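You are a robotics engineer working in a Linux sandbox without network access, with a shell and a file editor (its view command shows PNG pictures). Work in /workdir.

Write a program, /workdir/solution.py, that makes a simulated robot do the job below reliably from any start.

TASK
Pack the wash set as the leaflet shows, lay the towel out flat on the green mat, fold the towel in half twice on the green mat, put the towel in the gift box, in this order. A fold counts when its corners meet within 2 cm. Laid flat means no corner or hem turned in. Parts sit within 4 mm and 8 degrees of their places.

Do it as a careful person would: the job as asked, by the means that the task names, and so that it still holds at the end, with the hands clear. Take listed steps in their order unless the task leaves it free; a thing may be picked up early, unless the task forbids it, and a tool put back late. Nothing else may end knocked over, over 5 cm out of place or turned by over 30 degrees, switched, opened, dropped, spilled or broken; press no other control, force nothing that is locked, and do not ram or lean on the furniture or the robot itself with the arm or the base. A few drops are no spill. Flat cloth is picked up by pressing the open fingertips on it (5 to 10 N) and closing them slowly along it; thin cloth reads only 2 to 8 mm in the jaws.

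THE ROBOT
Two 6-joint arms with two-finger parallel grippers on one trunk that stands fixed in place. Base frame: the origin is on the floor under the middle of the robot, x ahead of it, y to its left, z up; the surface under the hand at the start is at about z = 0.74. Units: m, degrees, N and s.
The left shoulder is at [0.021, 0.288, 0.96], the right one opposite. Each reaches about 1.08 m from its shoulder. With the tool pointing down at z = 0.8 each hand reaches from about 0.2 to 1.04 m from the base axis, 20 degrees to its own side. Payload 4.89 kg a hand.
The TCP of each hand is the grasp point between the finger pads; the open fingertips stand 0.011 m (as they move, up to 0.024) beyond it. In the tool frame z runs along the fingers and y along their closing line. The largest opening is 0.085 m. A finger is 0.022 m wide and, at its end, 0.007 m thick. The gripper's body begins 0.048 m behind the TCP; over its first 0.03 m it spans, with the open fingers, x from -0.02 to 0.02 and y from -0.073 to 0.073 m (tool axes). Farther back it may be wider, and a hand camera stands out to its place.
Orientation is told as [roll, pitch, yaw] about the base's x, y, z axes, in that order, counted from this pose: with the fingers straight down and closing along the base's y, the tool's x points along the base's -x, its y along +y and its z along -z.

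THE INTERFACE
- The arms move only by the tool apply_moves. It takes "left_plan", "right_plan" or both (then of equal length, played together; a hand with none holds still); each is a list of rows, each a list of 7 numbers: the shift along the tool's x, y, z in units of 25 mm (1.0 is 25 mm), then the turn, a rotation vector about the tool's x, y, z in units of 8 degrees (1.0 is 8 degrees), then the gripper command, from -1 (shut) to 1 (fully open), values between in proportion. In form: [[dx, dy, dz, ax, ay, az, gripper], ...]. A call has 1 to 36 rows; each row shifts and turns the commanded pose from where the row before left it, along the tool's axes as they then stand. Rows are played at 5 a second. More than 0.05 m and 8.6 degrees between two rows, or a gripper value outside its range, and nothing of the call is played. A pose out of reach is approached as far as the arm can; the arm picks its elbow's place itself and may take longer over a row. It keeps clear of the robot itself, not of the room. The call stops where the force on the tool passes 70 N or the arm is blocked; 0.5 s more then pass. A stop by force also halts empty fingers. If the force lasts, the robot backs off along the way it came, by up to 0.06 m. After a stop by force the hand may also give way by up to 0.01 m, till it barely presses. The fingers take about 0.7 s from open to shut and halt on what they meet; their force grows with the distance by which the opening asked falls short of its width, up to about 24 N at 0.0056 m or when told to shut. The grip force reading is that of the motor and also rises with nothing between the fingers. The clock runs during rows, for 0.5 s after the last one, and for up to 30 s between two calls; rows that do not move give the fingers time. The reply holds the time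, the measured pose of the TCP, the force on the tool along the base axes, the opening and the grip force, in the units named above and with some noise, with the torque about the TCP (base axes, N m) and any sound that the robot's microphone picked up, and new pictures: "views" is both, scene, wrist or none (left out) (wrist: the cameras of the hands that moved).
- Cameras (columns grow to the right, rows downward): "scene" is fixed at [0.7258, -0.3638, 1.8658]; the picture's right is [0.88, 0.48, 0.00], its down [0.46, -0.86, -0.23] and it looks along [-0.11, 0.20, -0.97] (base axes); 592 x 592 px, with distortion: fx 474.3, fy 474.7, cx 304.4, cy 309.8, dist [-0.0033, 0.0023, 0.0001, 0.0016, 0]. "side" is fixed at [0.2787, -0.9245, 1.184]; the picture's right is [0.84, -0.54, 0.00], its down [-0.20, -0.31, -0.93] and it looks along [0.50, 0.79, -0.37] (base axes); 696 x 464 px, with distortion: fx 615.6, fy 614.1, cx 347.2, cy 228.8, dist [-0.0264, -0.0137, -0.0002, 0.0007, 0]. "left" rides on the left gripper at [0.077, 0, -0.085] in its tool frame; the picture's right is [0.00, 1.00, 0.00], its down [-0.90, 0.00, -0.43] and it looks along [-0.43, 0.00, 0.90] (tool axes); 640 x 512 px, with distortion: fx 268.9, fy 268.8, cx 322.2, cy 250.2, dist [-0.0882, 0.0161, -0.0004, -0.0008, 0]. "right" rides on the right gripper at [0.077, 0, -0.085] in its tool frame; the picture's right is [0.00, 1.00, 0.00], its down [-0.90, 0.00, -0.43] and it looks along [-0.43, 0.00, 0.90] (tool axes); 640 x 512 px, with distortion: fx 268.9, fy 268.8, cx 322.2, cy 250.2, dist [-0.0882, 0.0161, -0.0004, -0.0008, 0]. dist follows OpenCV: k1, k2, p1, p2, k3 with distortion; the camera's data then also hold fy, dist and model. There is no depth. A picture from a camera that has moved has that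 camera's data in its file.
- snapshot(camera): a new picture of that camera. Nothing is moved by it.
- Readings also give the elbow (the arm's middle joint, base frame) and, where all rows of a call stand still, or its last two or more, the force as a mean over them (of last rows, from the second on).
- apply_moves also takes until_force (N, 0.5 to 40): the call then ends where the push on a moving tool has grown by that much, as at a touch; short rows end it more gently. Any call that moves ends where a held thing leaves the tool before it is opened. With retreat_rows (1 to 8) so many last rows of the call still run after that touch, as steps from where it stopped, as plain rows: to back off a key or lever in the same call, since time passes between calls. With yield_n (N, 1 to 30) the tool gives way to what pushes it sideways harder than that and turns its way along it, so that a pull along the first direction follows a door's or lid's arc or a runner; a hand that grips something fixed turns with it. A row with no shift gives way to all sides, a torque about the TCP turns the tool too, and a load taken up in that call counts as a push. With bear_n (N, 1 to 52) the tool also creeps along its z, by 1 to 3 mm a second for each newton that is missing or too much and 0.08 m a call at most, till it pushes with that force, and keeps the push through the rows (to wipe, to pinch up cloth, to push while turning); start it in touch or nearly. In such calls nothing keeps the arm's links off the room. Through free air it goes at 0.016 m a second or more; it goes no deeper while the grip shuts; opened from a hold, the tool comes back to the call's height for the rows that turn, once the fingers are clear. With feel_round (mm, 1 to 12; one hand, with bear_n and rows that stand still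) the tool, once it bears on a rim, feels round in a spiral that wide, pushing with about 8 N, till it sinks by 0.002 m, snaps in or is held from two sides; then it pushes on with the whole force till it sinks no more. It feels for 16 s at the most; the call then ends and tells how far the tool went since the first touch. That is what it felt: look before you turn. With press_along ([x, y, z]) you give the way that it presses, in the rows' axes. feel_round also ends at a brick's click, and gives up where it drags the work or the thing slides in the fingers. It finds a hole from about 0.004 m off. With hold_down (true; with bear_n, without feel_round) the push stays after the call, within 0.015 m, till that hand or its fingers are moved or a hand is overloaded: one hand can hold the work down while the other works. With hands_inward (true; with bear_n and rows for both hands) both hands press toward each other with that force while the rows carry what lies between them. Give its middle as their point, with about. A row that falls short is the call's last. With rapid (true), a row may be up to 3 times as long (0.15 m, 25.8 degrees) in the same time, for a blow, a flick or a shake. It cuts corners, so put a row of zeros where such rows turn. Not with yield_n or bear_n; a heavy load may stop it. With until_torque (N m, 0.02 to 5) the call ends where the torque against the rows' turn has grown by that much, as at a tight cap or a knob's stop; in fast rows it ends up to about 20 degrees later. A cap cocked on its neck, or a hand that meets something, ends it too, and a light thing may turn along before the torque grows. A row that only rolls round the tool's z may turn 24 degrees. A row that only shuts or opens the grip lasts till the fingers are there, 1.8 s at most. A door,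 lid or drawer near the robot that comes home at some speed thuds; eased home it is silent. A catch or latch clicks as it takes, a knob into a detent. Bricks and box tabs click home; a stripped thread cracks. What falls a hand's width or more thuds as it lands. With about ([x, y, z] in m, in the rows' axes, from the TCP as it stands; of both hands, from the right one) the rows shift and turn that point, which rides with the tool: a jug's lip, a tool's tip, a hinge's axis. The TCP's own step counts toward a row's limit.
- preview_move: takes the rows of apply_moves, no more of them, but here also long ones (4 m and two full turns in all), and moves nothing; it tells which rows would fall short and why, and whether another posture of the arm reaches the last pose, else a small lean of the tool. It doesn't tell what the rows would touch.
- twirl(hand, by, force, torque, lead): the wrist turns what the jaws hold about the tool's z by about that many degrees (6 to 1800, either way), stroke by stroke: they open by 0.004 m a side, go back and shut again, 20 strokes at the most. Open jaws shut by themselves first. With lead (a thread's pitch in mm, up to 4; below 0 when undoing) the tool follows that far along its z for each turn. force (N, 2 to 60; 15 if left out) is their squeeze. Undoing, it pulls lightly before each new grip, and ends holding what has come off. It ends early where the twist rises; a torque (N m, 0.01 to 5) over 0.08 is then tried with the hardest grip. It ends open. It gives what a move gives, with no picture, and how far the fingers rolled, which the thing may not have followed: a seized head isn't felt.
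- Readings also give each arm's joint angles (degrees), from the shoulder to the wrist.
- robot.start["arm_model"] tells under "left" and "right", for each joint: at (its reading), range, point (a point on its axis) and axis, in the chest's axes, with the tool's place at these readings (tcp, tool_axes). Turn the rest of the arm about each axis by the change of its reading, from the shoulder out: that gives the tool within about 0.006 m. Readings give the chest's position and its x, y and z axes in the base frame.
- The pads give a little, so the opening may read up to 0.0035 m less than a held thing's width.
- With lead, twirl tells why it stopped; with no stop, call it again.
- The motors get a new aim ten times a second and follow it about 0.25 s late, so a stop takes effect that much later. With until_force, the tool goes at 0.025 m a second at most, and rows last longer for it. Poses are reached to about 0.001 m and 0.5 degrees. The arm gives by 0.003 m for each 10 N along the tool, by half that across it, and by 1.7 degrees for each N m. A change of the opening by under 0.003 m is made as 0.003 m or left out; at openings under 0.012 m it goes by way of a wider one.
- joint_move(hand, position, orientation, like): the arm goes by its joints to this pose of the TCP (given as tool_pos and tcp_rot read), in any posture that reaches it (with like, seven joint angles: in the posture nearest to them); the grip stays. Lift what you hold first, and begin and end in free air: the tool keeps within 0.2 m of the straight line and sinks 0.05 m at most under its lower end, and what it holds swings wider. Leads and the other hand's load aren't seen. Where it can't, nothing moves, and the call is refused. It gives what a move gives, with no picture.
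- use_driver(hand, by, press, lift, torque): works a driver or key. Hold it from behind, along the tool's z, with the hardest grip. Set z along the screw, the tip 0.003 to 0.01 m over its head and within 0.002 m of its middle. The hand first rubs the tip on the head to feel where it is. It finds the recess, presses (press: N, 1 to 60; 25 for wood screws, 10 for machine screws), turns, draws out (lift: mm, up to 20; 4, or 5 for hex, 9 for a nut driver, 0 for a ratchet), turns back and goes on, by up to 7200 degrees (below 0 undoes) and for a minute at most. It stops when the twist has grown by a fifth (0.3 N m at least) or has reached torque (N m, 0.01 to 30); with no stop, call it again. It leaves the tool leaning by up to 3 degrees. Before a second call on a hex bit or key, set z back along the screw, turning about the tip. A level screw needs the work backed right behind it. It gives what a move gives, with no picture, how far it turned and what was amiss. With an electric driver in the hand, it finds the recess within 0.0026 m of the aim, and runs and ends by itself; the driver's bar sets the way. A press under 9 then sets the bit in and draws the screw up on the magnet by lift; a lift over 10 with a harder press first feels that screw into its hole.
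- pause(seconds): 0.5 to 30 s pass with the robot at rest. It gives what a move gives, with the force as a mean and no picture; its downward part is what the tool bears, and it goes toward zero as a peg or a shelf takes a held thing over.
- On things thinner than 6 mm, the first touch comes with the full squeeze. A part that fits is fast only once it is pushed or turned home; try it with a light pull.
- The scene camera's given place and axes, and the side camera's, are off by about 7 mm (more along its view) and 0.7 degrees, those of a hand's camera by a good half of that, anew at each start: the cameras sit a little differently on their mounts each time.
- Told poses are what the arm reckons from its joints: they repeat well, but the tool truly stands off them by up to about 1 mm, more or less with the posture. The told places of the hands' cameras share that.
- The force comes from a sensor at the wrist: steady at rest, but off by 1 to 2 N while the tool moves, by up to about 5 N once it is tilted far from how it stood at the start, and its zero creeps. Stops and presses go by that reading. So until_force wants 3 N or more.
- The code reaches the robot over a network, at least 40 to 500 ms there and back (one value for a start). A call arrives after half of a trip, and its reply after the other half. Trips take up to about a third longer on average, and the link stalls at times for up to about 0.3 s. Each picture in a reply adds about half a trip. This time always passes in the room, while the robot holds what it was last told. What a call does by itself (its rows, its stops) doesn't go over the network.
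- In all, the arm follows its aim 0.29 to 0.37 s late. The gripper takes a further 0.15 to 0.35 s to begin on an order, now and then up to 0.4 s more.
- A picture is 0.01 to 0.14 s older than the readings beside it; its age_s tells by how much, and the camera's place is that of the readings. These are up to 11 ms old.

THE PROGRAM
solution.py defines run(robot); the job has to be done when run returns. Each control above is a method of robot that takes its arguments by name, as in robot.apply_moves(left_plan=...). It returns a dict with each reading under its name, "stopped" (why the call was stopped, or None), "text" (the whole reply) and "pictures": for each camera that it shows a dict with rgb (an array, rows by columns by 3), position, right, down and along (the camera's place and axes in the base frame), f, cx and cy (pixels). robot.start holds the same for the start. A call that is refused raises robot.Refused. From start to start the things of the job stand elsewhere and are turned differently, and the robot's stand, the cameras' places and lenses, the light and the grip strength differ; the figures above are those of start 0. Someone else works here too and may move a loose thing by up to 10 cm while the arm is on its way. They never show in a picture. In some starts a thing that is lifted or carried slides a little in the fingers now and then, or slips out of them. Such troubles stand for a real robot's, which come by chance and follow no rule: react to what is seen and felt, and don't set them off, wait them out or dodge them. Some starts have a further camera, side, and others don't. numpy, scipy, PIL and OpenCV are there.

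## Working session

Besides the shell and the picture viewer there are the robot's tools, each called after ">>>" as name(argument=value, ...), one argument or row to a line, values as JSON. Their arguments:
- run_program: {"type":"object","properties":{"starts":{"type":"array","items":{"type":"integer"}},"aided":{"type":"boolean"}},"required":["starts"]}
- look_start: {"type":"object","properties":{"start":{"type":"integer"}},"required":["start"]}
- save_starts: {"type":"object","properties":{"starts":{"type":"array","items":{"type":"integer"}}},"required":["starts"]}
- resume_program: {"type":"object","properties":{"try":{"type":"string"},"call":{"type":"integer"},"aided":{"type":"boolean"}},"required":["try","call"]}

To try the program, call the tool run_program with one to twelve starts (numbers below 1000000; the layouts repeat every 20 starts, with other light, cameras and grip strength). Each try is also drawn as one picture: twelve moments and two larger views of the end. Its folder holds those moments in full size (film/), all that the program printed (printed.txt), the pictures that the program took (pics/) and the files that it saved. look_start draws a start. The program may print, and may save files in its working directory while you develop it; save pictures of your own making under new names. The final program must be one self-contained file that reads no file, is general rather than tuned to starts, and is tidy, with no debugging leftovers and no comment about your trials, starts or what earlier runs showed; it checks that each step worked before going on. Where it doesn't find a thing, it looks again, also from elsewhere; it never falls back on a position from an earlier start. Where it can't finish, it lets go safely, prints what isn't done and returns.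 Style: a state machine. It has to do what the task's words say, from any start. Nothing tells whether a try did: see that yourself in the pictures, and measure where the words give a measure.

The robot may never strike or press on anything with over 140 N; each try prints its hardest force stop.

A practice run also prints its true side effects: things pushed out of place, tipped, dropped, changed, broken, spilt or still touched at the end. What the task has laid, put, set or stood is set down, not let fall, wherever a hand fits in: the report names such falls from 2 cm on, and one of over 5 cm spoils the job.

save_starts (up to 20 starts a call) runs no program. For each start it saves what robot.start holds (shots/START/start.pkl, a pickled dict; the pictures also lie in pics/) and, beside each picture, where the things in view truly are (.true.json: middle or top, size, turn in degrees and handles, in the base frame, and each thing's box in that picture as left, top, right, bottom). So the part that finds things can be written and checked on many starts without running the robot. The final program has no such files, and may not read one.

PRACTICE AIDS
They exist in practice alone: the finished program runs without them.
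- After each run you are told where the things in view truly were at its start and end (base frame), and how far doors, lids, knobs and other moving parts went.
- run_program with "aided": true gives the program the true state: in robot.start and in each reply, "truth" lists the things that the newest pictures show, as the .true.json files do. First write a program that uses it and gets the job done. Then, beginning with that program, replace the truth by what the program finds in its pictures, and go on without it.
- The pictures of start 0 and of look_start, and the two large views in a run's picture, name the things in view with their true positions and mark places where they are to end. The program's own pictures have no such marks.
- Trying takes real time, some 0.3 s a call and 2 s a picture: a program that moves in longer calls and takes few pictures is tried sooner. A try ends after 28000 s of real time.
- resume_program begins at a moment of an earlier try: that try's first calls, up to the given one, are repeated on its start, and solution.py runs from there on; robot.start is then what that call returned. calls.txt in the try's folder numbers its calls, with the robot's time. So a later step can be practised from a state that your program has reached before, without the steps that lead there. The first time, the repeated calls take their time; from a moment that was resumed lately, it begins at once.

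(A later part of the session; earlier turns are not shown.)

```bash
cd /workdir; cat src/g_towel.py
```

```text
# ---------------------------------------------------------------- the job: the towel

PINCH = 0.045             # opening at which a hem is pinched, and so the length that it rolls up
CLEAR = 0.002             # room between the fingertips and cloth that they pass over
LEAD = 0.043              # how far a pinched hem reaches beyond the fingertips once it is stroked out
ARC = ((0.06, 0.3), (0.25, 0.8), (0.5, 1.0), (0.72, 0.7), (0.88, 0.25), (1.0, 0.0))   # shares of way and height
OVERHANG = 0.023          # how far the folded towel's open edge is slid over the table's edge


def poised(hand, xy, z, R, width=0.0, axis=None):
    """A target with the fingertips over xy, their lowest corner at height z.

    The hand leans away from the shoulder, if need be about a given axis, as far as its reach demands.
    """
    across = at_height(-left_of(unit(xy - SHOULDER[hand][:2])), 0.0)
    axis = across if axis is None else axis * np.copysign(1, axis @ across)
    for lean in range(0, 51, 2):
        Q = turn(axis, lean) @ R
        drop = 0.011 * abs(Q[2, 0]) + (width / 2 + 0.007) * abs(Q[2, 1])
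        p = tcp_for(at_height(xy, z + drop), Q, width)
        if within_reach(hand, p, Q, 0.797):
            break
    return p, Q, width


def scooping(place, x, z, tilt, width):
    """A target that leans along the x of a pose on the table, with the lower fingertip at (x, 0, z)."""
    R = turn(UP, place[2]) @ turn((0, -1, 0), tilt) @ tool(-90)
    gap = max(width, 0.012)
    return tcp_for(at_height(to_base(place, (x, 0)), z) + R[:, 1] * gap / 2, R, gap), R, width


def jaws_along(inward, yaw):
    """The yaw, near the given one, at which the jaws close along this direction."""
    return yaw + wrap(heading(inward) - 90 - yaw, 180)


@dataclass
class Hold:
    """A place on the cloth's edge and the way in which a hand takes it."""
    point: np.ndarray
    inward: np.ndarray
    yaw: float


class Job(Packer):
    """Spreads, folds and packs the towel once the wash set is in the box."""

    def __init__(self, robot):
        super().__init__(robot)
        self.mat = self.towel = None
        self.crease = self.length = self.overhang = None
        self.lay_aim = np.array([-0.012, -0.002])
        self.flat = self.turned = self.boxed = self.doubted = False
        self.folded = self.spreads = 0

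    def after_packing(self):
        self.arms.rise('right', 0.95)
        return self.find_mat

    def find_mat(self):
        """Looks at the mat from several sides, to learn both its place and the left camera's."""
        arms = self.arms
        count = self.attempt('find the mat', 4)
        spot = to_base(self.box, (-0.1 - 0.05 * (count % 2), 0.4 + 0.06 * count))
        arms.move(step(left=poised('left', spot, 1.04, tool(), OPEN), right=PARKED['right']))
        views = [arms.look('left')]
        rough, score = search_mark(views[0], MAT, spot + (0.05, 0), (0.36, 0.4))
        if score < 0.4:
            return self.find_mat
        for x, y, z, yaw in ((-0.1, -0.06, 0.93, 50), (-0.04, 0.06, 0.95, -60), (-0.03, 0.22, 1.02, 0)):
            arms.go('left', poised('left', to_base(rough, (x, y)), z, tool(yaw), OPEN))
            views.append(arms.look('left'))
        self.mat, mount, share = fit_mark(views, MAT, rough, (0.014, 0.008, 0.005, 0.003), calibrate=True)
        if share < 0.5:
            return self.find_mat
        arms.mount['left'] = mount
        return self.judge_towel

    def look_at_towel(self, ahead):
        """Takes the towel's outline from above; looks from elsewhere if it isn't in the picture's middle."""
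        arms = self.arms
        waiting = (at_height(to_base(self.mat, (-0.24, -0.36)), 1.0), tool(45), OPEN)
        aside = 0.05 - 0.04 * self.folded if self.towel else 0.26
        for other in (0.25, 0.0, 0.4, -0.1, 0.1, 0.0):
            lookout = poised('left', to_base(self.mat, (ahead, aside)), 1.04, tool(), OPEN)
            arms.move(step(left=lookout, right=waiting, speed=0.24))
            self.towel = find_towel(arms.look('left'), self.mat, self.cloth_top(), self.box)
            if self.towel:
                other = max(to_local(self.mat, self.towel.middle)[1], -0.1)
                if abs(other - aside) < 0.16:
                    return
            aside = other
        raise Failed('could not find the towel')

    def cloth_top(self):
        return MAT_TOP + LAYER * (2 ** self.folded - 0.5)

    def ground(self, xy):
        return MAT_TOP if within(to_local(self.mat, xy), (0, 0), MAT_HALF) else TABLE

    def near_box(self, points, margin):
        return within(to_local(self.box, points), (0, 0), BOX_HALF + margin)

    def judge_towel(self):
        """Checks what the last step has made of the towel and chooses the next by its shape."""
        self.look_at_towel(-0.01 - 0.025 * self.folded)
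        folds, local = self.towel.folds(), to_local(self.mat, self.towel.points)
        if self.near_box(self.towel.points, -0.02).any():
            return self.unfold
        if (local[:, 0] < TABLE_EDGE + 0.009).sum() > 25:
            return self.draw_back
        if folds == 0 and (abs(local) < MAT_HALF).all():
            self.flat, self.folded, self.spreads = True, 0, 0
            return self.fold_first
        if folds and folds <= self.folded:
            self.folded = folds
            if folds == 2:
                self.crease, self.length = self.towel.crease(self.turned)
                return self.slide_out
            return self.draw_near if local[:, 0].max() > 0.06 else self.fold_second
        if self.folded and folds != 0:
            return self.unfold
        self.flat, self.folded = False, 0
        if folds == 0:
            self.lay_aim = np.clip(self.lay_aim - 0.3 * to_local(self.mat, self.towel.middle), -0.02, 0.02)
        hem = self.towel.near_hem()
        handy = hem and to_local(self.mat, hem[0])[1] < 0.0 and self.handy(self.near_holds(*hem))
        return self.spread if handy and (self.spreads < 2 or folds == 0) else self.drag

    def over(self, hand, hold, z):
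        """The target with one finger over the cloth and the other, lower, just beside its edge."""
        inward = at_height(hold.inward, 0.0)
        rise = 0.003 * 2 ** self.folded + self.ground(hold.point + hold.inward * PINCH) - self.ground(hold.point)
        R = turn(np.cross(inward, UP), math.degrees(rise / PINCH)) @ tool(hold.yaw)
        return poised(hand, hold.point + hold.inward * (PINCH / 2 - 0.002), z, R, PINCH, inward)

    def handy(self, holds):
        """Whether the hands reach these holds and have room there beside the box."""
        targets = {hand: self.over(hand, hold, MAT_TOP + 0.07) for hand, hold in holds.items()}
        return all(within_reach(hand, p, R) and R[2, 2] < -0.85 and not self.near_box(holds[hand].point, 0.038)
                   for hand, (p, R, _) in targets.items())

    def pinch(self, holds):
        """Presses one finger on the cloth and lets the other sweep its edge up against it."""
        arms = self.arms
        above, near = ({hand: self.over(hand, hold, MAT_TOP + z) for hand, hold in holds.items()}
                       for z in (0.07, 0.002 + 0.0035 * 2 ** self.folded))
        arms.move(step(**above, speed=0.24))
        self.doubted = not self.doubted and not all(self.towel.agrees(arms.look(hand), hold.point, self.cloth_top())
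                                                    for hand, hold in holds.items())
        if self.doubted or not arms.arrived(above):
            return False
        arms.move(step(**near, speed=0.1))
        return self.gather(holds)

    def gather(self, hands, press=7):
        """Shuts the jaws slowly while they press on the cloth; lifts them off if they got none."""
        arms = self.arms
        for _ in range(4):
            count = round(max(arms.gap(hand) for hand in hands) / 0.005) + 1
            plans = {}
            for hand in hands:
                widths = np.linspace(arms.gap(hand), min(arms.gap(hand), 0.013 * 2 ** (self.folded / 2)), count)
                plans[hand] = ([[0, 0, 0, 0, 0, 0, grip_command(widths[0])]] * 4
                               + [[0.004 * (-1) ** i, 0, 0, 0, 0, 0, grip_command(w)] for i, w in enumerate(widths[1:])]
                               + [[0, 0, 0, 0, 0, 0, -1]] * 3)
                arms.opening[hand] = 0.0
            if arms.play(plans, bear_n=press):
                break
        if self.has_cloth(hands):
            return True
        self.let_go(hands)
        return False

    def has_cloth(self, hands):
        return all(0.002 < self.arms.gap(hand) < 0.026 for hand in hands)

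    def tips(self, hand):
        p, R = self.arms.pose(hand)
        return (p + R[:, 2] * tip_reach(self.arms.gap(hand)))[:2]

    def convey(self, *legs):
        """Moves with cloth in the jaws; False as soon as a hand has lost it."""
        hands = [hand for hand in HANDS if legs[0][hand]]
        self.arms.move(*legs)
        return not self.arms.reading['stopped'] and self.has_cloth(hands)

    def let_go(self, hands):
        arms = self.arms
        opened = {hand: (arms.aim[hand][0] + 0.001 * UP, None, PINCH) for hand in hands}
        arms.move(step(**opened), step(**opened, rows=3),
                  step(**{hand: (arms.aim[hand][0] + 0.07 * UP, None, None) for hand in hands}, speed=0.1))

    def stroke_out(self, ends, outward, layers):
        """Opens the jaws on a hem that is rolled back over the cloth, and strokes it out flat."""
        z, width = MAT_TOP + layers * LAYER + CLEAR, 0.024 * layers ** 0.3

        def leg(way, lift, **pace):
            return step(**{hand: poised(hand, xy + way * outward, z + lift, tool(yaw), width)
                           for hand, (xy, yaw) in ends.items()}, **pace)
        way = 0.048 + width / 2
        self.arms.move(leg(0, 0), leg(0, 0, rows=3), leg(way / 2, 0, speed=0.05), leg(way, 0, speed=0.05),
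                       leg(way - 0.01, 0.06, speed=0.12))

    def drag(self):
        """Pulls the heap open over the mat by its rightmost corner; lifts it first if that way is too short."""
        count = self.attempt('pull the towel open', 12)
        towel = self.towel
        corners = sorted(towel.vertices(), key=lambda corner: towel.points[corner[0], 1] - min(corner[1], 90) / 900)
        holds = [Hold(towel.points[i] + 0.002 * towel.inward(i), towel.inward(i), jaws_along(towel.inward(i), 0))
                 for i, angle in corners if angle > 55 or count < 2]
        holds = [hold for hold in holds if self.handy({'left': hold})]
        if not holds or count % 4 == 3:
            return self.unfold
        hold = holds[count // 4 % len(holds)]
        if self.pinch({'left': hold}):
            start = self.tips('left')
            path = [(start - 0.02 * hold.inward, 0.765, hold.yaw)]
            route = [(0.07, 0.0, 0.765, 0), (-0.035, -0.115, 0.76, -35), (-0.05, -0.13, 0.75, -35)]
            self.spreads = 0
            if to_local(self.mat, start)[1] < 0.0 or count > 1:
                path = [(start, 0.9, hold.yaw)]
                route = [(0.04, 0.15, 1.13, 0), (0.07, 0.28, 1.13, 0), (0.07, 0.17, 0.92, 0)] + route
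            path += [(to_base(self.mat, (x, y)), z, yaw) for x, y, z, yaw in route]
            self.arms.go('left', *[poised('left', xy, z, tool(yaw)) for xy, z, yaw in path], speed=0.15)
            self.let_go(['left'])
        return self.judge_towel

    def near_holds(self, right, left):
        """Holds for both hands at the ends of a hem that faces the robot."""
        along = unit(left - right)
        inward = -left_of(along)
        return {hand: Hold(self.towel.edge(end - SIDE[hand] * 0.015 * along, inward), inward,
                           jaws_along(inward, -90 * SIDE[hand])) for hand, end in (('right', right), ('left', left))}

    def spread(self):
        """Lets the towel hang by a hem and draws it flat over the table's edge."""
        count = self.attempt('lay the towel flat', 14)
        holds = self.near_holds(*self.towel.near_hem())
        pinched = self.pinch(holds)
        self.spreads += not self.doubted
        if not pinched:
            return self.judge_towel
        start = {hand: self.tips(hand) for hand in HANDS}
        span = np.linalg.norm(start['left'] - start['right'])
        right = self.lay_aim[1] - (span / 2 if count else TOWEL / 2 - 0.017)
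        last = self.lay_aim[0] + TOWEL / 2 - LEAD

        def ends(x):
            return {hand: (to_base(self.mat, (x, right + span * (hand == 'left'))), self.mat[2] - 90 * SIDE[hand])
                    for hand in HANDS}

        def leg(x, z, **pace):
            return step(**{hand: poised(hand, xy, z, tool(yaw)) for hand, (xy, yaw) in ends(x).items()}, **pace)
        lift = step(**{hand: poised(hand, start[hand], 0.8, tool(holds[hand].yaw)) for hand in HANDS}, speed=0.12)
        landing = (leg(last - 0.03, 0.757, speed=0.12), leg(last, MAT_TOP + LAYER + CLEAR, speed=0.08))
        if not self.convey(lift, leg(-0.16, 0.98), leg(TABLE_EDGE - 0.07, 1.0), leg(TABLE_EDGE - 0.06, 0.88, speed=0.15),
                           leg(TABLE_EDGE + 0.02, 0.81, speed=0.15), leg(-0.05, 0.775, speed=0.15), *landing):
            self.arms.move(*landing)
        self.stroke_out(ends(last), direction(self.mat[2]), 1)
        return self.judge_towel

    def fold_over(self, holds, goals, outward, height):
        """Carries the pinched edge in an arc to the opposite edge and strokes it out there.

        If a hand loses the cloth on the way, the edge is laid back where it was.
        """
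        layers = 2 ** (self.folded + 1)
        start = {hand: self.tips(hand) for hand in holds}
        yaws = {hand: jaws_along(outward, hold.yaw) for hand, hold in holds.items()}

        def leg(share, rise):
            return step(**{hand: poised(hand, start[hand] + share * (goals[hand] - start[hand]),
                                        MAT_TOP + layers * LAYER + CLEAR + rise * height,
                                        tool(hold.yaw + share * (yaws[hand] - hold.yaw)))
                           for hand, hold in holds.items()}, speed=0.12)
        carried = self.convey(*[leg(*station) for station in ARC[:4]])
        if carried and layers == 2:
            # The thicker the pinch, the more hem is rolled up in it.
            goals = {hand: xy - outward * np.clip(4 * (self.arms.gap(hand) - 0.0048), -0.008, 0.008)
                     for hand, xy in goals.items()}
        if carried and self.convey(*[leg(*station) for station in ARC[4:]]):
            self.stroke_out({hand: (goals[hand], yaws[hand]) for hand in holds}, outward, layers)
            self.folded += 1
        else:
            self.arms.move(leg(0.25, 0.6), leg(0, 0))
            self.stroke_out({hand: (start[hand], hold.yaw) for hand, hold in holds.items()}, -outward, layers // 2)

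    def fold_first(self):
        """Folds the near hem onto the far one with both hands."""
        self.attempt('fold the towel', 6)
        near_right, far_right, far_left, near_left = self.towel.corners()
        holds = self.near_holds(near_right, near_left)
        if self.pinch(holds):
            along = unit(far_left - far_right)
            outward = -left_of(along)
            half = np.linalg.norm(self.tips('left') - self.tips('right')) / 2
            goals = {hand: (far_left + far_right) / 2 + (SIDE[hand] * half - 0.004) * along
                     - (LEAD + 0.005 * (hand == 'left')) * outward for hand in HANDS}
            self.fold_over(holds, goals, outward, 0.08)
        return self.judge_towel

    def draw_near(self):
        """Slides the halved towel toward the robot with both hands, so that they can work on it upright."""
        self.attempt('slide the towel nearer', 5)
        arms = self.arms
        near_right, _, _, near_left = self.towel.corners()
        along = unit(near_left - near_right)
        spots = {hand: (near_right + near_left) / 2 + 0.1 * SIDE[hand] * along - 0.035 * left_of(along) for hand in HANDS}
        arms.move(*[step(**{hand: poised(hand, spots[hand], z, tool()) for hand in HANDS}, speed=speed)
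                    for z, speed in ((0.82, 0.24), (MAT_TOP + 2 * LAYER + CLEAR, 0.1))])
        rest, plans = [0, 0, 0, 0, 0, 0, -1], {}
        for hand in HANDS:
            way = at_height(to_base(self.mat, (-0.115, 0.1 * SIDE[hand])) - spots[hand], 0.0) @ arms.aim[hand][1]
            plans[hand] = [rest] * 5 + [[*(way / 12 / 0.025), 0, 0, 0, -1]] * 12 + [rest]
        arms.play(plans, bear_n=3.5)
        arms.move(step(**{hand: (arms.aim[hand][0] + 0.07 * UP, None, None) for hand in HANDS}, speed=0.12))
        return self.judge_towel

    def fold_second(self):
        """Folds the left end onto the right one with the left hand."""
        self.attempt('fold the towel again', 5)
        near_right, far_right, far_left, near_left = self.towel.corners()
        outward = unit(far_right + near_right - far_left - near_left)
        point = self.towel.edge(far_left + 0.05 * unit(near_left - far_left), outward)
        holds = {'left': Hold(point, outward, jaws_along(outward, 0))}
        self.turned = False
        if self.pinch(holds):
            opposite = self.towel.edge(far_right + 0.047 * unit(near_right - far_right), -outward)
            self.fold_over(holds, {'left': opposite - 0.0455 * outward}, outward, 0.06)
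        return self.judge_towel

    def slide(self, goal, spin=0.0):
        """Presses the open left hand on the towel's middle and slides that to the goal, turning it on the way."""
        arms, middle, width = self.arms, self.towel.middle, 0.075
        yaw = self.mat[2] - spin
        arms.go('left', poised('left', middle, 0.82, tool(yaw), width), speed=0.24)
        arms.go('left', poised('left', middle, MAT_TOP + 4 * LAYER + CLEAR, tool(yaw), width), speed=0.08)
        rest = (None, None, None)
        arms.move(step(left=rest, rows=5),
                  step(left=(at_height(goal, arms.aim['left'][0][2]), tool(self.mat[2]), None), speed=0.05,
                       rows=round(abs(spin) / 6.5) + 1), step(left=rest), bear_n=5)
        arms.shift('left', 0.06 * UP, speed=0.1)

    def draw_back(self):
        """Slides a towel that hangs over the table's edge back onto the mat."""
        self.attempt('get the towel back on the mat', 5)
        self.slide(self.towel.middle + 0.09 * direction(self.mat[2]))
        return self.judge_towel

    def slide_out(self):
        """Turns the folded towel's open edge to the robot and slides it a little over the table's edge."""
        self.attempt('slide the towel to the edge of the table', 8)
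        goal = np.array([*to_base(self.mat, (TABLE_EDGE - OVERHANG + self.length, -0.07)), self.mat[2]])
        self.slide(to_base(goal, to_local(self.crease, self.towel.middle)), 1.04 * wrap(goal[2] - self.crease[2]))
        self.turned = True
        return self.check_overhang

    def check_overhang(self):
        self.look_at_towel(-0.11)
        width = self.towel.sides()[1]
        self.crease, on_table = self.towel.crease(self.turned)
        if not (0.4 < width / TOWEL < 0.57 and self.towel.area > 0.88 * width * on_table):
            return self.judge_towel
        self.overhang = TABLE_EDGE - to_local(self.mat, to_base(self.crease, (-self.length, 0)))[0]
        if abs(self.overhang - OVERHANG) > 0.009 or abs(wrap(self.crease[2] - self.mat[2])) > 10:
            return self.slide_out
        return self.take_packet

    def take_packet(self):
        """Takes the overhanging edge by its faces, with one finger from below, and lifts the towel."""
        arms = self.arms
        count = self.attempt('take the folded towel', 5)
        edge = np.array([*to_base(self.crease, (self.overhang - self.length - 0.006, 0)), self.crease[2]])
        slant = 47 - count
        below = scooping(edge, -0.034, 0.711, slant, OPEN)
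        arms.move(step(left=PARKED['left'], right=scooping(edge, -0.034, 0.85, 45, OPEN), speed=0.24))
        arms.go('right', below, speed=0.15)
        if arms.arrived({'right': below}):
            arms.go('right', scooping(edge, 0, 0.711, slant, OPEN), speed=0.025, until_force=6)
            arms.move(step(right=scooping(edge, 0, MAT_TOP + CLEAR, 40, OPEN), speed=0.03),
                      *[step(right=scooping(edge, 0, MAT_TOP + CLEAR, 40, width), rows=4)
                        for width in (0.06, 0.035, 0.012, 0.0)])
            lift = [step(right=scooping(edge, x, z, tilt, 0.0), speed=0.1)
                    for x, z, tilt in ((0.015, 0.785, 40), (0.05, 0.83, 45), (0.095, 0.875, 45), (0.105, 0.935, 45))]
            if self.has_cloth(['right']) and self.convey(*lift):
                return self.lay_packet
            arms.grip('right', OPEN)
        arms.shift('right', -0.03 * arms.aim['right'][1][:, 2], 0.14 * UP, speed=0.1)
        return self.check_overhang

    def lay_packet(self):
        """Checks where the box is and lays the packet on its floor, creased edge first."""
        arms = self.arms
        count, before = self.attempt('reach the gift box with the towel', 10), self.box
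        bed = np.array([*to_base(self.box, (self.overhang + 0.006 - self.length / 2, 0.063)), self.box[2]])

        def leg(x, z, width=0.0, **pace):
            return step(right=scooping(bed, x, z, 45, width), **pace)
        if not self.convey(leg(0.03, 0.935 + 0.03 * (count % 2), speed=0.12), leg(0.03, 0.935 + 0.03 * (count % 2))):
            return self.judge_towel
        hanging = arms.pose('right')[0] + list(itertools.product((-0.03, 0.04), (-0.08, 0.08), (0.01, -0.15)))
        seen = self.track_box(arms.look('right'), [hanging])
        if np.linalg.norm(self.box[:2] - before[:2]) > 0.008 or not seen and count < 2:
            return self.lay_packet
        self.convey(*[leg(x, z, speed=0.08)
                      for x, z in ((0.1, 0.93), (0.1, 0.873), (0.068, 0.828), (0.031, 0.792), (0, 0.777))])
        arms.move(leg(0, 0.777, 0.05, rows=5), leg(0, 0.777, 0.05, rows=3), leg(-0.035, 0.812, 0.05, speed=0.04),
                  leg(-0.045, 0.87, 0.05, speed=0.12))
        return self.check_packet

    def check_packet(self):
        arms = self.arms
        for x in (-0.01, -0.06, 0.03):
            arms.go('right', poised('right', to_base(self.box, (x, 0.07)), 0.98, tool(), OPEN))
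            towel = find_towel(arms.look('right'), self.mat, self.cloth_top(), self.box)
            if towel and towel.folds() == 2 and within(to_local(self.box, towel.points), (0, 0), BOX_HALF).all():
                self.boxed = True
                return self.withdraw
        return self.judge_towel

    def unfold(self):
        """Starts afresh with a towel that is badly folded or placed: lifts it by its top layer onto the mat."""
        arms = self.arms
        count = self.attempt('get the towel open again', 7)
        self.flat, self.folded, self.spreads = False, 0, 0
        spots = grid_round(self.towel.middle, (0.1, 0.1), 0.01).reshape(-1, 2)
        free = ~self.near_box(spots, 0.04) | within(to_local(self.box, spots), (0, 0.08), (0.05, 0.05))
        spot = max(spots[free], key=self.towel.depth, default=self.towel.middle)
        hand = 'right' if to_local(self.mat, spot)[1] < -0.1 else 'left'
        R, width = tool(self.box[2] + 90 * SIDE[hand]), 0.036 + 0.005 * (count % 3)
        arms.move(step(**{other: PARKED[other] for other in HANDS if other != hand}),
                  step(**{hand: poised(hand, spot, 0.92, R, width)}),
                  step(**{hand: poised(hand, spot, 0.82, R, width)}, speed=0.1))
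        arms.go(hand, poised(hand, spot, MAT_TOP, R, width), speed=0.025, until_force=3)
        if self.gather([hand], 4):
            path = [(spot, 1.1)] + [(to_base(self.mat, (x, y)), z) for x, y, z in
                                    ((-0.06, -0.02, 1.1), (-0.06, -0.02, 0.95), (-0.09, 0.12, 0.775))]
            arms.go(hand, *[poised(hand, xy, z, R) for xy, z in path], speed=0.15)
            self.let_go([hand])
        arms.rise(hand, 0.95)
        return self.judge_towel

    def withdraw(self):
        for hand in HANDS:
            self.arms.rise(hand, 0.95)
        self.arms.move(step(**PARKED))

    def give_up(self, reason):
        """Sets down whatever a hand holds, clears the hands away and tells what is left to do."""
        arms = self.arms
        left = [f'pack the {name}' for name in ITEMS if name not in self.packed]
        left += [what for what, done in (('lay the towel flat', self.flat), ('fold the towel twice', self.folded == 2),
                                         ('put the towel in the gift box', self.boxed)) if not done]
        print(f'Stopped: {reason}. Not done: {", ".join(left) or "clear the hands away"}.')
        try:
            for hand in HANDS:
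                if 0.002 < arms.gap(hand) and arms.opening[hand] < arms.gap(hand) - 0.002:
                    arms.go(hand, (at_height(arms.aim[hand][0], TABLE + 0.035), None, None), speed=0.025, until_force=4)
                    arms.grip(hand, min(arms.gap(hand) + 0.02, OPEN))
            self.withdraw()
        except arms.robot.Refused as refusal:
            print(f'The hands could not be cleared away: {refusal}')


def run(robot):
    job = Job(robot)
    state = job.find_box
    try:
        while state:
            state = state()
    except (Failed, robot.Refused) as reason:
        job.give_up(reason)
    else:
        print('The wash set and the folded towel are in the gift box.')
```

```bash
cd /workdir; cat src/a_core.py
```

```text
"""Pack the wash set, lay the towel flat, fold it twice and put it in the gift box.

Lengths are in metres and angles in degrees, in the robot's base frame. A pose is a pair of a
position and a rotation matrix; a pose on the table is an array (x, y, yaw).
"""
import itertools
import math
from dataclasses import dataclass

import cv2
import numpy as np
from scipy.ndimage import distance_transform_edt, gaussian_filter1d, map_coordinates, maximum_filter1d
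from scipy.optimize import least_squares, minimize
from scipy.spatial.transform import Rotation

TABLE = 0.74
UP = np.array([0.0, 0.0, 1.0])
HANDS = ('left', 'right')
SIDE = {'left': 1, 'right': -1}
SHOULDER = {hand: np.array([0.06, 0.42 * SIDE[hand], 0.96]) for hand in HANDS}
OPEN = 0.085


class Failed(Exception):
    """A step of the job cannot be finished."""


# ---------------------------------------------------------------- geometry

def unit(v):
    return np.asarray(v, float) / np.linalg.norm(v)


def wrap(angle, period=360.0):
    return (angle + period / 2) % period - period / 2


def heading(v):
    return math.degrees(math.atan2(v[1], v[0]))


def direction(angle):
    return np.array([math.cos(math.radians(angle)), math.sin(math.radians(angle))])


def left_of(v):
    return np.array([-v[1], v[0]])


def at_height(xy, z):
    xy = np.asarray(xy, float)[..., :2]
    return np.concatenate([xy, np.broadcast_to(z, xy.shape[:-1])[..., None]], axis=-1)


def turn(axis, angle):
    return Rotation.from_rotvec(np.asarray(axis, float) * angle, degrees=True).as_matrix()


def rotation_vector(R):
    return Rotation.from_matrix(R).as_rotvec(degrees=True)


def compose(outer, inner):
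    return outer[0] + outer[1] @ inner[0], outer[1] @ inner[1]


def inverse(pose):
    return -pose[0] @ pose[1], pose[1].T


def to_base(place, points):
    """Base coordinates of points that are given relative to a pose on the table."""
    u = direction(place[2])
    return np.asarray(points) @ np.array([u, left_of(u)]) + place[:2]


def to_local(place, points):
    u = direction(place[2])
    return (np.asarray(points)[..., :2] - place[:2]) @ np.array([u, left_of(u)]).T


def orientation(rpy):
    return Rotation.from_euler('xyz', rpy, degrees=True).as_matrix() @ np.diag([-1.0, 1.0, -1.0])


def tool(yaw=0.0, tilt=0.0):
    """Fingers down; a positive tilt points them away from the camera's side."""
    return orientation([0.0, -tilt, yaw])


def tip_reach(width):
    """How far the fingertips stand beyond the TCP at this opening."""
    return math.sqrt(0.0575 ** 2 - (width / 2 - 0.0057) ** 2) - 0.033


def tcp_for(tip, R, width):
    return np.asarray(tip, float) - R[:, 2] * tip_reach(width)


def finger_points(width):
    """Points on the outside of both fingers and their linkage, from the tips, in tool axes."""
    w = width / 2
    profile = ((0.0, 0.011, w + 0.007), (0.014, 0.011, w + 0.008), (0.028, 0.011, w + 0.01),
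               (0.037, 0.014, w + 0.017), (0.046, 0.02, w + 0.031), (0.06, 0.02, max(w + 0.031, 0.045)),
               (0.085, 0.02, max(w + 0.031, 0.064)))
    return np.array([(x, side * y, -back) for back, half, outer in profile for side in (-1, 1)
                     for x in (-half, 0, half) for y in (outer, (outer + w) / 2, w + 1e-4)])


def finger_hulls(pose, width):
    points = finger_points(width)
    back = -points[:, 2]
    clouds = [points[(points[:, 1] * side > 0) & (back > near) & (back < far)]
              for side in (-1, 1) for near, far in ((-1, 0.03), (0.02, 0.04), (0.03, 0.07), (0.05, 1))]
    return [pose[0] + (cloud + UP * tip_reach(width)) @ pose[1].T for cloud in clouds + [points[back > 0.07]]]


def within_reach(hand, tcp, R, limit=0.803):
    """Whether upper arm and forearm span the way to this pose without being fully stretched."""
    side = SIDE[hand]
    wrist = np.asarray(tcp) - 0.242 * R[:, 2] - SHOULDER[hand]
    azimuth = heading(wrist) + side * math.degrees(math.asin(min(1.0, 0.134 / np.hypot(*wrist[:2]))))
    across = at_height(left_of(direction(azimuth)), 0.0)
    return np.linalg.norm(wrist - 0.1 * unit(np.cross(R[:, 2], across)) + side * 0.134 * across) < limit


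# ---------------------------------------------------------------- cameras

class View:
    """A picture with its camera; `mount` corrects the told place (shift, turn; camera axes)."""

    def __init__(self, picture, mount=np.zeros(6)):
        self.picture = picture
        self.rgb = picture['rgb']
        self.hidden = np.zeros(self.rgb.shape[:2], np.uint8)
        told = np.array([picture['right'], picture['down'], picture['along']], float).T
        self.position = np.array(picture['position']) + told @ mount[:3]
        self.axes = told @ Rotation.from_rotvec(mount[3:]).as_matrix()
        self.focal = np.array([picture['f'], picture.get('fy', picture['f'])])
        self.centre = np.array([picture['cx'], picture['cy']])
        self.dist = np.array(picture.get('dist', [0.0] * 5), float)

    def remounted(self, mount):
        view = View(self.picture, mount)
        view.hidden = self.hidden
        return view

    def silhouette(self, clouds, grow):
        """Where in the picture the convex hulls of these clouds of points are."""
        mask = np.zeros_like(self.hidden)
        for cloud in clouds:
            pixels = np.clip(self.project(cloud), -2000, 2000)
            cv2.fillConvexPoly(mask, cv2.convexHull(np.round(pixels).astype(np.int32)), 1)
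        return cv2.dilate(mask, np.ones((2 * grow + 1,) * 2, np.uint8))

    def hide(self, clouds, grow):
        self.hidden = self.hidden | self.silhouette(clouds, grow)

    def distort(self, xy):
        k1, k2, p1, p2, k3 = self.dist
        x, y = xy[..., 0], xy[..., 1]
        r2 = np.minimum(x * x + y * y, 4.0)
        gain = 1 + r2 * (k1 + r2 * (k2 + r2 * k3))
        return np.stack([x * gain + 2 * p1 * x * y + p2 * (r2 + 2 * x * x),
                         y * gain + 2 * p2 * x * y + p1 * (r2 + 2 * y * y)], axis=-1)

    def project(self, points):
        local = (points - self.position) @ self.axes
        return self.distort(local[..., :2] / np.maximum(local[..., 2:], 1e-4)) * self.focal + self.centre

    def on_plane(self, pixels, z):
        """Where the rays through these pixels meet the level plane at height z."""
        seen = (np.asarray(pixels, float) - self.centre) / self.focal
        xy = seen
        for _ in range(10):
            xy = xy + seen - self.distort(xy)
        rays = at_height(xy, 1.0) @ self.axes.T
        return self.position[:2] + rays[..., :2] * (z - self.position[2]) / rays[..., 2:]

    def shows(self, pixels):
        """Which of these pixels lie in the picture with nothing known in front of them."""
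        inside = ((pixels > 2) & (pixels < np.array(self.rgb.shape[1::-1]) - 3)).all(axis=-1)
        return inside & (self.sample(self.hidden, pixels) == 0)

    def sample(self, image, pixels):
        """The image's values at an array of pixels, zero outside the picture."""
        grid = pixels.astype(np.float32).reshape(-1, pixels.shape[-2], 2)
        values = cv2.remap(image, grid, None, cv2.INTER_LINEAR)
        return values.reshape(pixels.shape[:-1] + image.shape[2:])

    def plan(self, image, grid, z):
        """The image as seen from straight above, on a grid of (x, y) at height z."""
        return self.sample(image, self.project(at_height(grid, z)))


def grid_round(centre, half, cell):
    xs, ys = (c + np.arange(-round(h / cell), round(h / cell) + 1) * cell for c, h in zip(centre, half))
    return np.stack(np.meshgrid(xs, ys, indexing='ij'), axis=-1)


# ---------------------------------------------------------------- arms

def step(left=None, right=None, speed=0.2, rows=1):
    """One leg of a move. Each hand takes (position, rotation, opening); None keeps a value."""
    return {'left': left, 'right': right, 'speed': speed, 'rows': rows}


def grip_command(width):
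    return float(np.clip(2 * width / OPEN - 1, -1, 1))


def steadied(asked, measured):
    """The best guess of the commanded pose; an arm that has arrived stands a little off it."""
    shift, spin = measured[0] - asked[0], rotation_vector(asked[1].T @ measured[1])
    if np.linalg.norm(shift) > 0.0018 or np.linalg.norm(spin) > 0.8:
        return measured
    return asked[0] + 0.3 * shift, asked[1] @ turn(spin, 0.3)


class Arms:
    """Moves the hands through poses in the base frame and keeps the newest readings."""

    def __init__(self, robot):
        self.robot = robot
        self.reading = robot.start
        self.aim = {hand: self.pose(hand) for hand in HANDS}
        self.opening = {hand: OPEN for hand in HANDS}
        self.mount = {camera: np.zeros(6) for camera in (*HANDS, 'scene')}

    def pose(self, hand):
        return np.array(self.reading[hand + '_tool_pos']), orientation(self.reading[hand + '_tcp_rot'])

    def gap(self, hand):
        return self.reading[hand + '_finger_gap']

    def arrived(self, targets, slack=0.006):
        """Whether the hands stand at these targets; a call ends unannounced at a row that is out of reach."""
        return all(np.linalg.norm(self.pose(hand)[0] - target[0]) < slack for hand, target in targets.items())

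    def look(self, camera):
        view = View(self.robot.snapshot(camera=camera)['pictures'][camera], self.mount[camera])
        if camera in HANDS:
            view.hide(finger_hulls(self.pose(camera), self.gap(camera)), 3)
        return view

    def play(self, plans, **options):
        """Plays rows; True if they ran to their end."""
        for first in range(0, len(next(iter(plans.values()))), 36):
            rows = {hand + '_plan': np.array(plan[first:first + 36]).tolist() for hand, plan in plans.items()}
            self.reading = self.robot.apply_moves(**rows, **options)
            if self.reading['stopped']:
                break
        self.aim.update({hand: self.pose(hand) for hand in plans})
        return not self.reading['stopped']

    def move(self, *steps, **options):
        hands = [hand for hand in HANDS if any(leg[hand] for leg in steps)]
        now = {hand: (*self.aim[hand], self.opening[hand]) for hand in hands}
        plans = {hand: [] for hand in hands}
        for leg in steps:
            goal = {hand: [old if new is None else new for old, new in zip(now[hand], leg[hand] or now[hand])]
                    for hand in hands}
            shift = {hand: np.asarray(goal[hand][0], float) - now[hand][0] for hand in hands}
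            spin = {hand: rotation_vector(now[hand][1].T @ goal[hand][1]) for hand in hands}
            count = math.ceil(max([leg['rows']] + [np.linalg.norm(v) * 5 / leg['speed'] for v in shift.values()]
                                  + [np.linalg.norm(v) / 8.4 for v in spin.values()]))
            for hand in hands:
                widths = np.linspace(now[hand][2], goal[hand][2], count + 1)[1:]
                for i, width in enumerate(widths):
                    R = now[hand][1] @ turn(spin[hand], i / count)
                    plans[hand].append([*(R.T @ shift[hand] / count / 0.025), *(spin[hand] / count / 8),
                                        grip_command(width)])
            now = goal
        finished = self.play(plans, **options)
        for hand in hands:
            p, R, self.opening[hand] = now[hand]
            self.aim[hand] = steadied((np.asarray(p, float), R), self.pose(hand))
        return finished

    def go(self, hand, *targets, speed=0.2, **options):
        return self.move(*[step(**{hand: target}, speed=speed) for target in targets], **options)

    def shift(self, hand, *shifts, **options):
        return self.go(hand, *[(p, None, None) for p in self.aim[hand][0] + np.cumsum(shifts, axis=0)], **options)

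    def rise(self, hand, z, speed=0.15):
        if self.aim[hand][0][2] < z:
            self.go(hand, (at_height(self.aim[hand][0], z), None, None), speed=speed)

    def grip(self, hand, width):
        return self.move(step(**{hand: (None, None, width)}), step(**{hand: (None, None, width)}, rows=2))
```

```bash
cd /workdir; cat src/e_cloth.py; cat dev/t61.py; cat dev/v7.py; cat dev/tow.py; cat dev/dbg.py; cat dev/full.py
```

```text
# ---------------------------------------------------------------- seeing the towel

TOWEL = 0.30
LAYER = 0.006
TABLE_EDGE = -0.22        # the table's near edge, counted from the mat's middle


class Outline:
    """The towel's outline from above: points 2 mm apart, anticlockwise."""

    def __init__(self, points):
        points = gaussian_filter1d(points, 1.5, axis=0, mode='wrap')
        area = cv2.contourArea(points.astype(np.float32), True)
        ring = np.vstack([points, points[:1]])[::1 if area > 0 else -1]
        run = np.concatenate([[0], np.cumsum(np.linalg.norm(np.diff(ring, axis=0), axis=1))])
        self.points = np.stack([np.interp(np.arange(0, run[-1], 0.002), run, column) for column in ring.T], axis=1)
        self.area = abs(area)
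        moments = cv2.moments(self.points.astype(np.float32) * 1000)
        self.middle = np.array([moments['m10'], moments['m01']]) / moments['m00'] / 1000

    def vertices(self, span=7):
        """Index and turning angle of each outward corner."""
        before = self.points - np.roll(self.points, span, axis=0)
        after = np.roll(before, -span, axis=0)
        angle = wrap(np.degrees(np.arctan2(*after.T[::-1]) - np.arctan2(*before.T[::-1])))
        peaks = (angle > 25) & (angle >= maximum_filter1d(angle, 2 * span + 1, mode='wrap'))
        return [(i, angle[i]) for i in np.flatnonzero(peaks)]

    def inward(self, i, span=15):
        """The direction that halves the corner at this index."""
        legs = self.points[[i - span, (i + span) % len(self.points)]] - self.points[i]
        return unit(unit(legs[0]) + unit(legs[1]))

    def near_hem(self):
        """Right and left end of the best straight stretch that faces the robot, or None."""
        best = (0.06, None)
        for (i, _), (k, _) in itertools.permutations(self.vertices(), 2):
            stretch = np.roll(self.points, -i, axis=0)[:(k - i) % len(self.points) + 1]
            left, right = stretch[0], stretch[-1]
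            length, skew = np.linalg.norm(left - right), abs(wrap(heading(left - right) - 90))
            bow = abs((stretch - right) @ left_of(unit(left - right))).max()
            score = length - 4 * max(bow - 0.007, 0) - skew / 400
            if 0.17 < length < 1.05 * TOWEL and skew < 55 and score > best[0]:
                best = (score, (right, left))
        return best[1]

    def edge(self, point, inward):
        """Where a finger that comes along `inward` toward this point meets the cloth."""
        offsets = self.points - point
        lane = (abs(offsets @ left_of(inward)) < 0.01) & (np.linalg.norm(offsets, axis=1) < 0.06)
        return point + inward * (offsets[lane] @ inward).min(initial=0.06)

    def corners(self):
        """Near right, far right, far left and near left corner, taking the shape for a rectangle."""
        yaw = wrap(cv2.minAreaRect(self.points.astype(np.float32) * 1000)[2], 90)
        return np.array([self.points[(self.points @ direction(yaw + angle)).argmax()] for angle in (-135, -45, 45, 135)])

    def sides(self):
        """Lengths of the right, far, left and near side."""
        corners = self.corners()
        return np.linalg.norm(np.roll(corners, -1, axis=0) - corners, axis=1)

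    def folds(self):
        """0, 1 or 2 for the shape of a flat, a halved or a quartered towel; None for any other."""
        sides = self.sides() / TOWEL
        if self.area < 0.9 * (sides[0] + sides[2]) * (sides[1] + sides[3]) / 4 * TOWEL ** 2:
            return None
        whole, half = sides > 0.943, (sides > 0.4) & (sides < 0.57)
        if whole.all() and self.area > 0.94 * TOWEL ** 2:
            return 0
        if half[::2].all() and whole[1::2].all():
            return 1
        return 2 if half.all() else None

    def crease(self, ahead):
        """Pose of the middle of the far or else the left side, facing outward, and the length behind it."""
        first, second, third, fourth = np.roll(self.corners(), 0 if ahead else -1, axis=0)
        way = (second + third - first - fourth) / 2
        return np.array([*(second + third) / 2, heading(unit(way) - left_of(unit(third - second)))]), np.linalg.norm(way)

    def depth(self, point):
        """How far inside the outline a point lies."""
        return cv2.pointPolygonTest(self.points.astype(np.float32), tuple(point), True)

    def agrees(self, view, point, z):
        """Whether this view shows the cloth round a point where the outline has it."""
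        grid = grid_round(point, (0.036, 0.036), 0.002)
        depth = np.apply_along_axis(self.depth, -1, grid)
        telling = (abs(depth) > 0.008) & view.shows(view.project(at_height(grid, z)))
        return (telling & ((depth > 0) != cloth_mask(view, grid, z))).sum() <= 0.1 * telling.sum()


def cloth_mask(view, grid, z):
    """Which points of a level grid are yellower than the table."""
    rgb = view.plan(cv2.GaussianBlur(view.rgb.astype(np.float32), (0, 0), 0.6), grid, z)
    red, blue = np.moveaxis(chroma(rgb), -1, 0)
    warm = (red > -0.02) & (rgb[..., 0] > 40) & (view.plan(view.hidden, grid, z) == 0)
    yellow = -red - blue
    wood = np.percentile(yellow[warm], 20) if warm.any() else 0.0
    return warm & (yellow > min(wood + 0.25, 0.55))


def find_towel(view, mat, z, box):
    """The outline of the largest yellow patch on the table, taken to lie at height z, or None."""
    view.hide(body_of(ITEMS['soap'], seat(box, 'soap')), 2)
    grid = to_base(mat, grid_round((0.055, 0.03), (0.27, 0.54), 0.001))
    mask = cloth_mask(view, grid, z).astype(np.uint8)
    disc = cv2.getStructuringElement(cv2.MORPH_ELLIPSE, (5, 5))
    mask = cv2.morphologyEx(cv2.morphologyEx(mask, cv2.MORPH_OPEN, disc), cv2.MORPH_CLOSE, disc)
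    contours, _ = cv2.findContours(mask, cv2.RETR_EXTERNAL, cv2.CHAIN_APPROX_NONE)
    largest = max(contours, key=cv2.contourArea, default=None)
    if largest is None or cv2.contourArea(largest) < 8000:
        return None
    return Outline(grid[largest[:, 0, 1], largest[:, 0, 0]])


from cy import *
from scipy.ndimage import gaussian_filter, maximum_filter, uniform_filter1d, minimum_filter1d
def layer_corners(view,place,z,thr=float(os.environ.get('THR',.012)),leg=int(os.environ.get('LEG',9)),sig=float(os.environ.get('SIG',1.5))):
    """place: corner with x along one outward direction, y along the other"""
    local=grid_round((-.012,-.012),(.032,.032),.0005); grid=to_base(place,local)
    shade=np.log(view.plan(view.rgb[...,0].astype(np.float32),grid,z)+8)
    legs=[]
    for axis in(0,1):
        fall=-gaussian_filter(shade,sig,order=(1-axis,axis))
        ridge=fall*(fall>=maximum_filter1d(fall,3,axis))
        ridge=maximum_filter1d(ridge,3,axis)
        legs.append(np.roll(minimum_filter1d(ridge,leg,1-axis),leg//2+2,1-axis))
    merit=np.sqrt(np.maximum(legs[0],0)*np.maximum(legs[1],0))*(np.minimum(*legs)>thr)
    merit*=cv2.erode(view.shows(view.project(at_height(grid,z))).astype(np.uint8),np.ones((25,25)),borderValue=0)
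    merit=gaussian_filter(merit,1)
    return grid[(merit>thr/2)&(merit>=maximum_filter(merit,7))]
if __name__=='__main__':
  f='/tmp/corner.pkl'
  if not os.path.exists(f):
    L=[]
    for r in runs_of('025'):
        A=load(r); s=int(r.split('start')[1]); mat=np.array([*truth(s%20)['green mat_top']['top'][:2],0])
        for i,(m,p) in enumerate(A):
            if m['tag'].endswith(':corner'): L.append((r,m,p,find_towel(mview(*A[i-1]),mat,.763,tbox(s)).corners()))
    pickle.dump(L,open(f,'wb'))
  rows=[];E=[]
  for r,m,p,K in pickle.load(open(f,'rb')):
        v=mview(m,p); C=np.array(m['truth']['towel']['own_corners']); C=C[np.argsort(C[:,2])]; res=.0004; c=C[:,:2].max(0)*[1,0]+C[:,:2].min(0)*[0,1]+(-.03,.03)
        g=grid_round(c,(.045,.045),res)[::-1,::-1]; im=np.ascontiguousarray(v.plan(v.rgb,g,.76)); px=lambda w:tuple(int(round(x)) for x in ((c+.045-w)/res)[::-1])
        for q in C: cv2.circle(im,px(v.on_plane(v.project(q),.76)),2,(0,0,255))
        yaw=heading(unit(K[1]-K[2])+unit(K[0]-K[3])-left_of(unit(K[1]-K[0]))-left_of(unit(K[2]-K[3])))
        Q=layer_corners(v,np.array([*K[1],yaw]),.76)
        for q in Q: cv2.drawMarker(im,px(q),(255,0,0),cv2.MARKER_CROSS,9)
        e=spread(Q) if len(Q) else -1; E.append((spread(C),e))
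        rows.append(label(im,f"{r[-2:]} {spread(C):.0f} est {e:.0f}"))
  save('a',grid(rows,8)); E=np.array(E); print(np.round(E[np.argsort(E[:,0])].T))
P={}
_rng=np.random.default_rng(int(_time.time()*1e6)%2**31)
c=lambda *a:a[_rng.integers(len(a))]
CYCLES=3
def variant(): return dict(still=c(1,1,.6),side=.006)
def _peek(s,hands,tag):
    t=TAG[0]; TAG[0]=t+':'+tag
    for h in hands: s.arms.look(h)
    TAG[0]=t
_so=Job.stroke_out
def _so2(s,ends,outward,layers):
    if layers>1: _peek(s,ends,'pre')
    _so(s,ends,outward,layers)
Job.stroke_out=_so2
_CY=[0]
_sl=Job.slide_out
def slide_out(s):
    if s.turned: return _sl(s)
    for x,y,z,yaw in ((0,0,.86,0),):
        s.arms.go('left',poised('left',s.towel.corners()[1]+(.077-.02,0.02),z,tool(yaw),OPEN)); _peek(s,['left'],'corner')
    if _CY[0]<CYCLES-1:
        _CY[0]+=1; s.tries={}; P.update(variant()); log('PARAM',P); return s.unfold
    return _sl(s)
Job.slide_out=slide_out
def begin(j,robot):
    state=j.find_box
    while state.__name__!='survey': TAG[0]=state.__name__; state=state()
    j.packed=list(ITEMS)
    return j.after_packing
import time as _time, pickle as _pickle
_LOG=open('log.txt','w'); _T0=_time.time(); _print=print
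def log(*a):
    _LOG.write(' '.join(str(np.round(x,4).tolist()) if isinstance(x,(np.ndarray,float)) else str(x) for x in a)+'\n'); _LOG.flush()
def print(*a):
    log('PRINT',*a); _print(*a)
_play=Arms.play
def _play2(s,plans,**o):
    import sys
    f=sys._getframe(1)
    while f.f_code.co_name in ('move','go','grip','shift','rise'): f=f.f_back
    r=_play(s,plans,**o); L=s.reading
    log(f"  [{f.f_code.co_name}] t={L['t']:.1f}/{_time.time()-_T0:.0f}",*[f"{h[0]} p={L[h+'_tool_pos']} r={L[h+'_tcp_rot']} F={L[h+'_force']} gap={L[h+'_finger_gap']} gf={L[h+'_grip_force']}" for h in plans],(L['stopped'] or '')[:170])
    _TXT.write(L['text']+'\n=====\n'); _TXT.flush()
    return r
_TXT=open('texts.txt','w')
Arms.play=_play2
_look=Arms.look; _N=[0]; TRUTH={}; _META=[]
class _Spy:
    def __init__(s,r): s.r=r; s.start=r.start
    def __getattr__(s,k): return getattr(s.r,k)
    def snapshot(s,camera):
        rep=s.r.snapshot(camera=camera); T=rep.get('truth',[]); T=T['things'] if isinstance(T,dict) else T
        for t in T: TRUTH[t['name']+('_top' if 'top' in t else '')]=t
        if 'towel' in [t['name'] for t in T] and TAG[0].startswith('T'): log('   towel',TRUTH['towel']['own_corners'],TRUTH['towel']['lies_open'])
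        return rep
def _look2(s,camera):
    v=_look(s,camera); _N[0]+=1
    _META.append(dict(tag=TAG[0],camera=camera,mount=s.mount.get(camera,np.zeros(6)),truth=dict(TRUTH),reading={k:v for k,v in s.reading.items() if k not in('pictures','text','truth','arm_model')}))
    _pickle.dump(_META,open('meta.pkl','wb'))
    log('  look',_N[0],camera,TAG[0])
    return v
Arms.look=_look2
def _fmt(r):
    if isinstance(r,tuple): return '('+','.join(_fmt(x) for x in r)+')'
    if isinstance(r,np.ndarray):
        if r.shape==(3,3): return 'R'+str(np.round(rotation_vector(r),1).tolist())
        return str(np.round(r,4).tolist()) if r.size<13 else f'arr{r.shape}'
    if isinstance(r,(float,np.floating)): return f'{r:.3f}'
    return str(r)[:150]
def spy(owner,name):
    f=owner[name] if isinstance(owner,dict) else getattr(owner,name)
    def g(*a,**k):
        r=f(*a,**k); log('   ',name,_fmt(r)); return r
    if isinstance(owner,dict): owner[name]=g
    else: setattr(owner,name,g)
TAG=['']
TN={'mug':'tooth mug','shampoo':'shampoo bottle','shower gel':'shower gel bottle','toothpaste':'toothpaste tube','toothbrush':'travel toothbrush','soap':'guest soap','floss':'floss pack'}
for _n in ('fit_mark','search_mark','plan_grasp'): spy(globals(),_n)
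spy(Finder,'standing'); spy(Outline,'agrees'); spy(Outline,'folds'); spy(Packer,'track_box')
_rf=Finder.refine
def _rf2(s,pose,reach):
    r=_rf(s,pose,reach)
    if TAG[0].split()[0] in('approach','check_seat'): log('    refine',s.item.bands[0][2],(r[0][0]-pose[0])*1000,r[1])
    return r
Finder.refine=_rf2
_fi=fit_item
def fit_item(*a,**k):
    r=_fi(*a,**k)
    if TAG[0].startswith('carry'): log('    held',np.round(r[0][0]*1000,1),np.round(rotation_vector(r[0][1]),1),r[1])
    return r
_ft=find_towel
def find_towel(*a):
    o=_ft(*a)
    if o: log('    outline',round(o.area/0.09,3),o.sides(),o.corners())
    return o
_pn=Job.pinch
def _pn2(s,holds,*a):
    r=_pn(s,holds,*a); log('    PINCH',r,[s.arms.gap(h) for h in holds]); return r
Job.pinch=_pn2
def run(robot):
    j=Job(_Spy(robot)); state=j.find_box; seq=[]; last=''
    if 'variant' in globals(): P.update(variant()); log('PARAM',P)
    try:
        if 'begin' in globals(): state=begin(j,robot)
        while state:
            n=state.__name__
            if n!='judge_towel': last=n
            TAG[0]='T'+last if len(j.packed)==7 or j.mat is not None else n+' '+str(j.name)
            log('STATE',n,j.name); seq.append(n); state=state()
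    except (Failed,robot.Refused) as e: j.give_up(e)
    from collections import Counter
    usual=dict(find_box=1,calibrate=1,survey=1,choose_item=8,approach=7,take=7,carry=7,insert=7,release=7,check_seat=7)
    print(' '.join(f'{k}*{v}' for k,v in Counter(seq).items() if v!=usual.get(k,1) and k!='judge_towel'))
```

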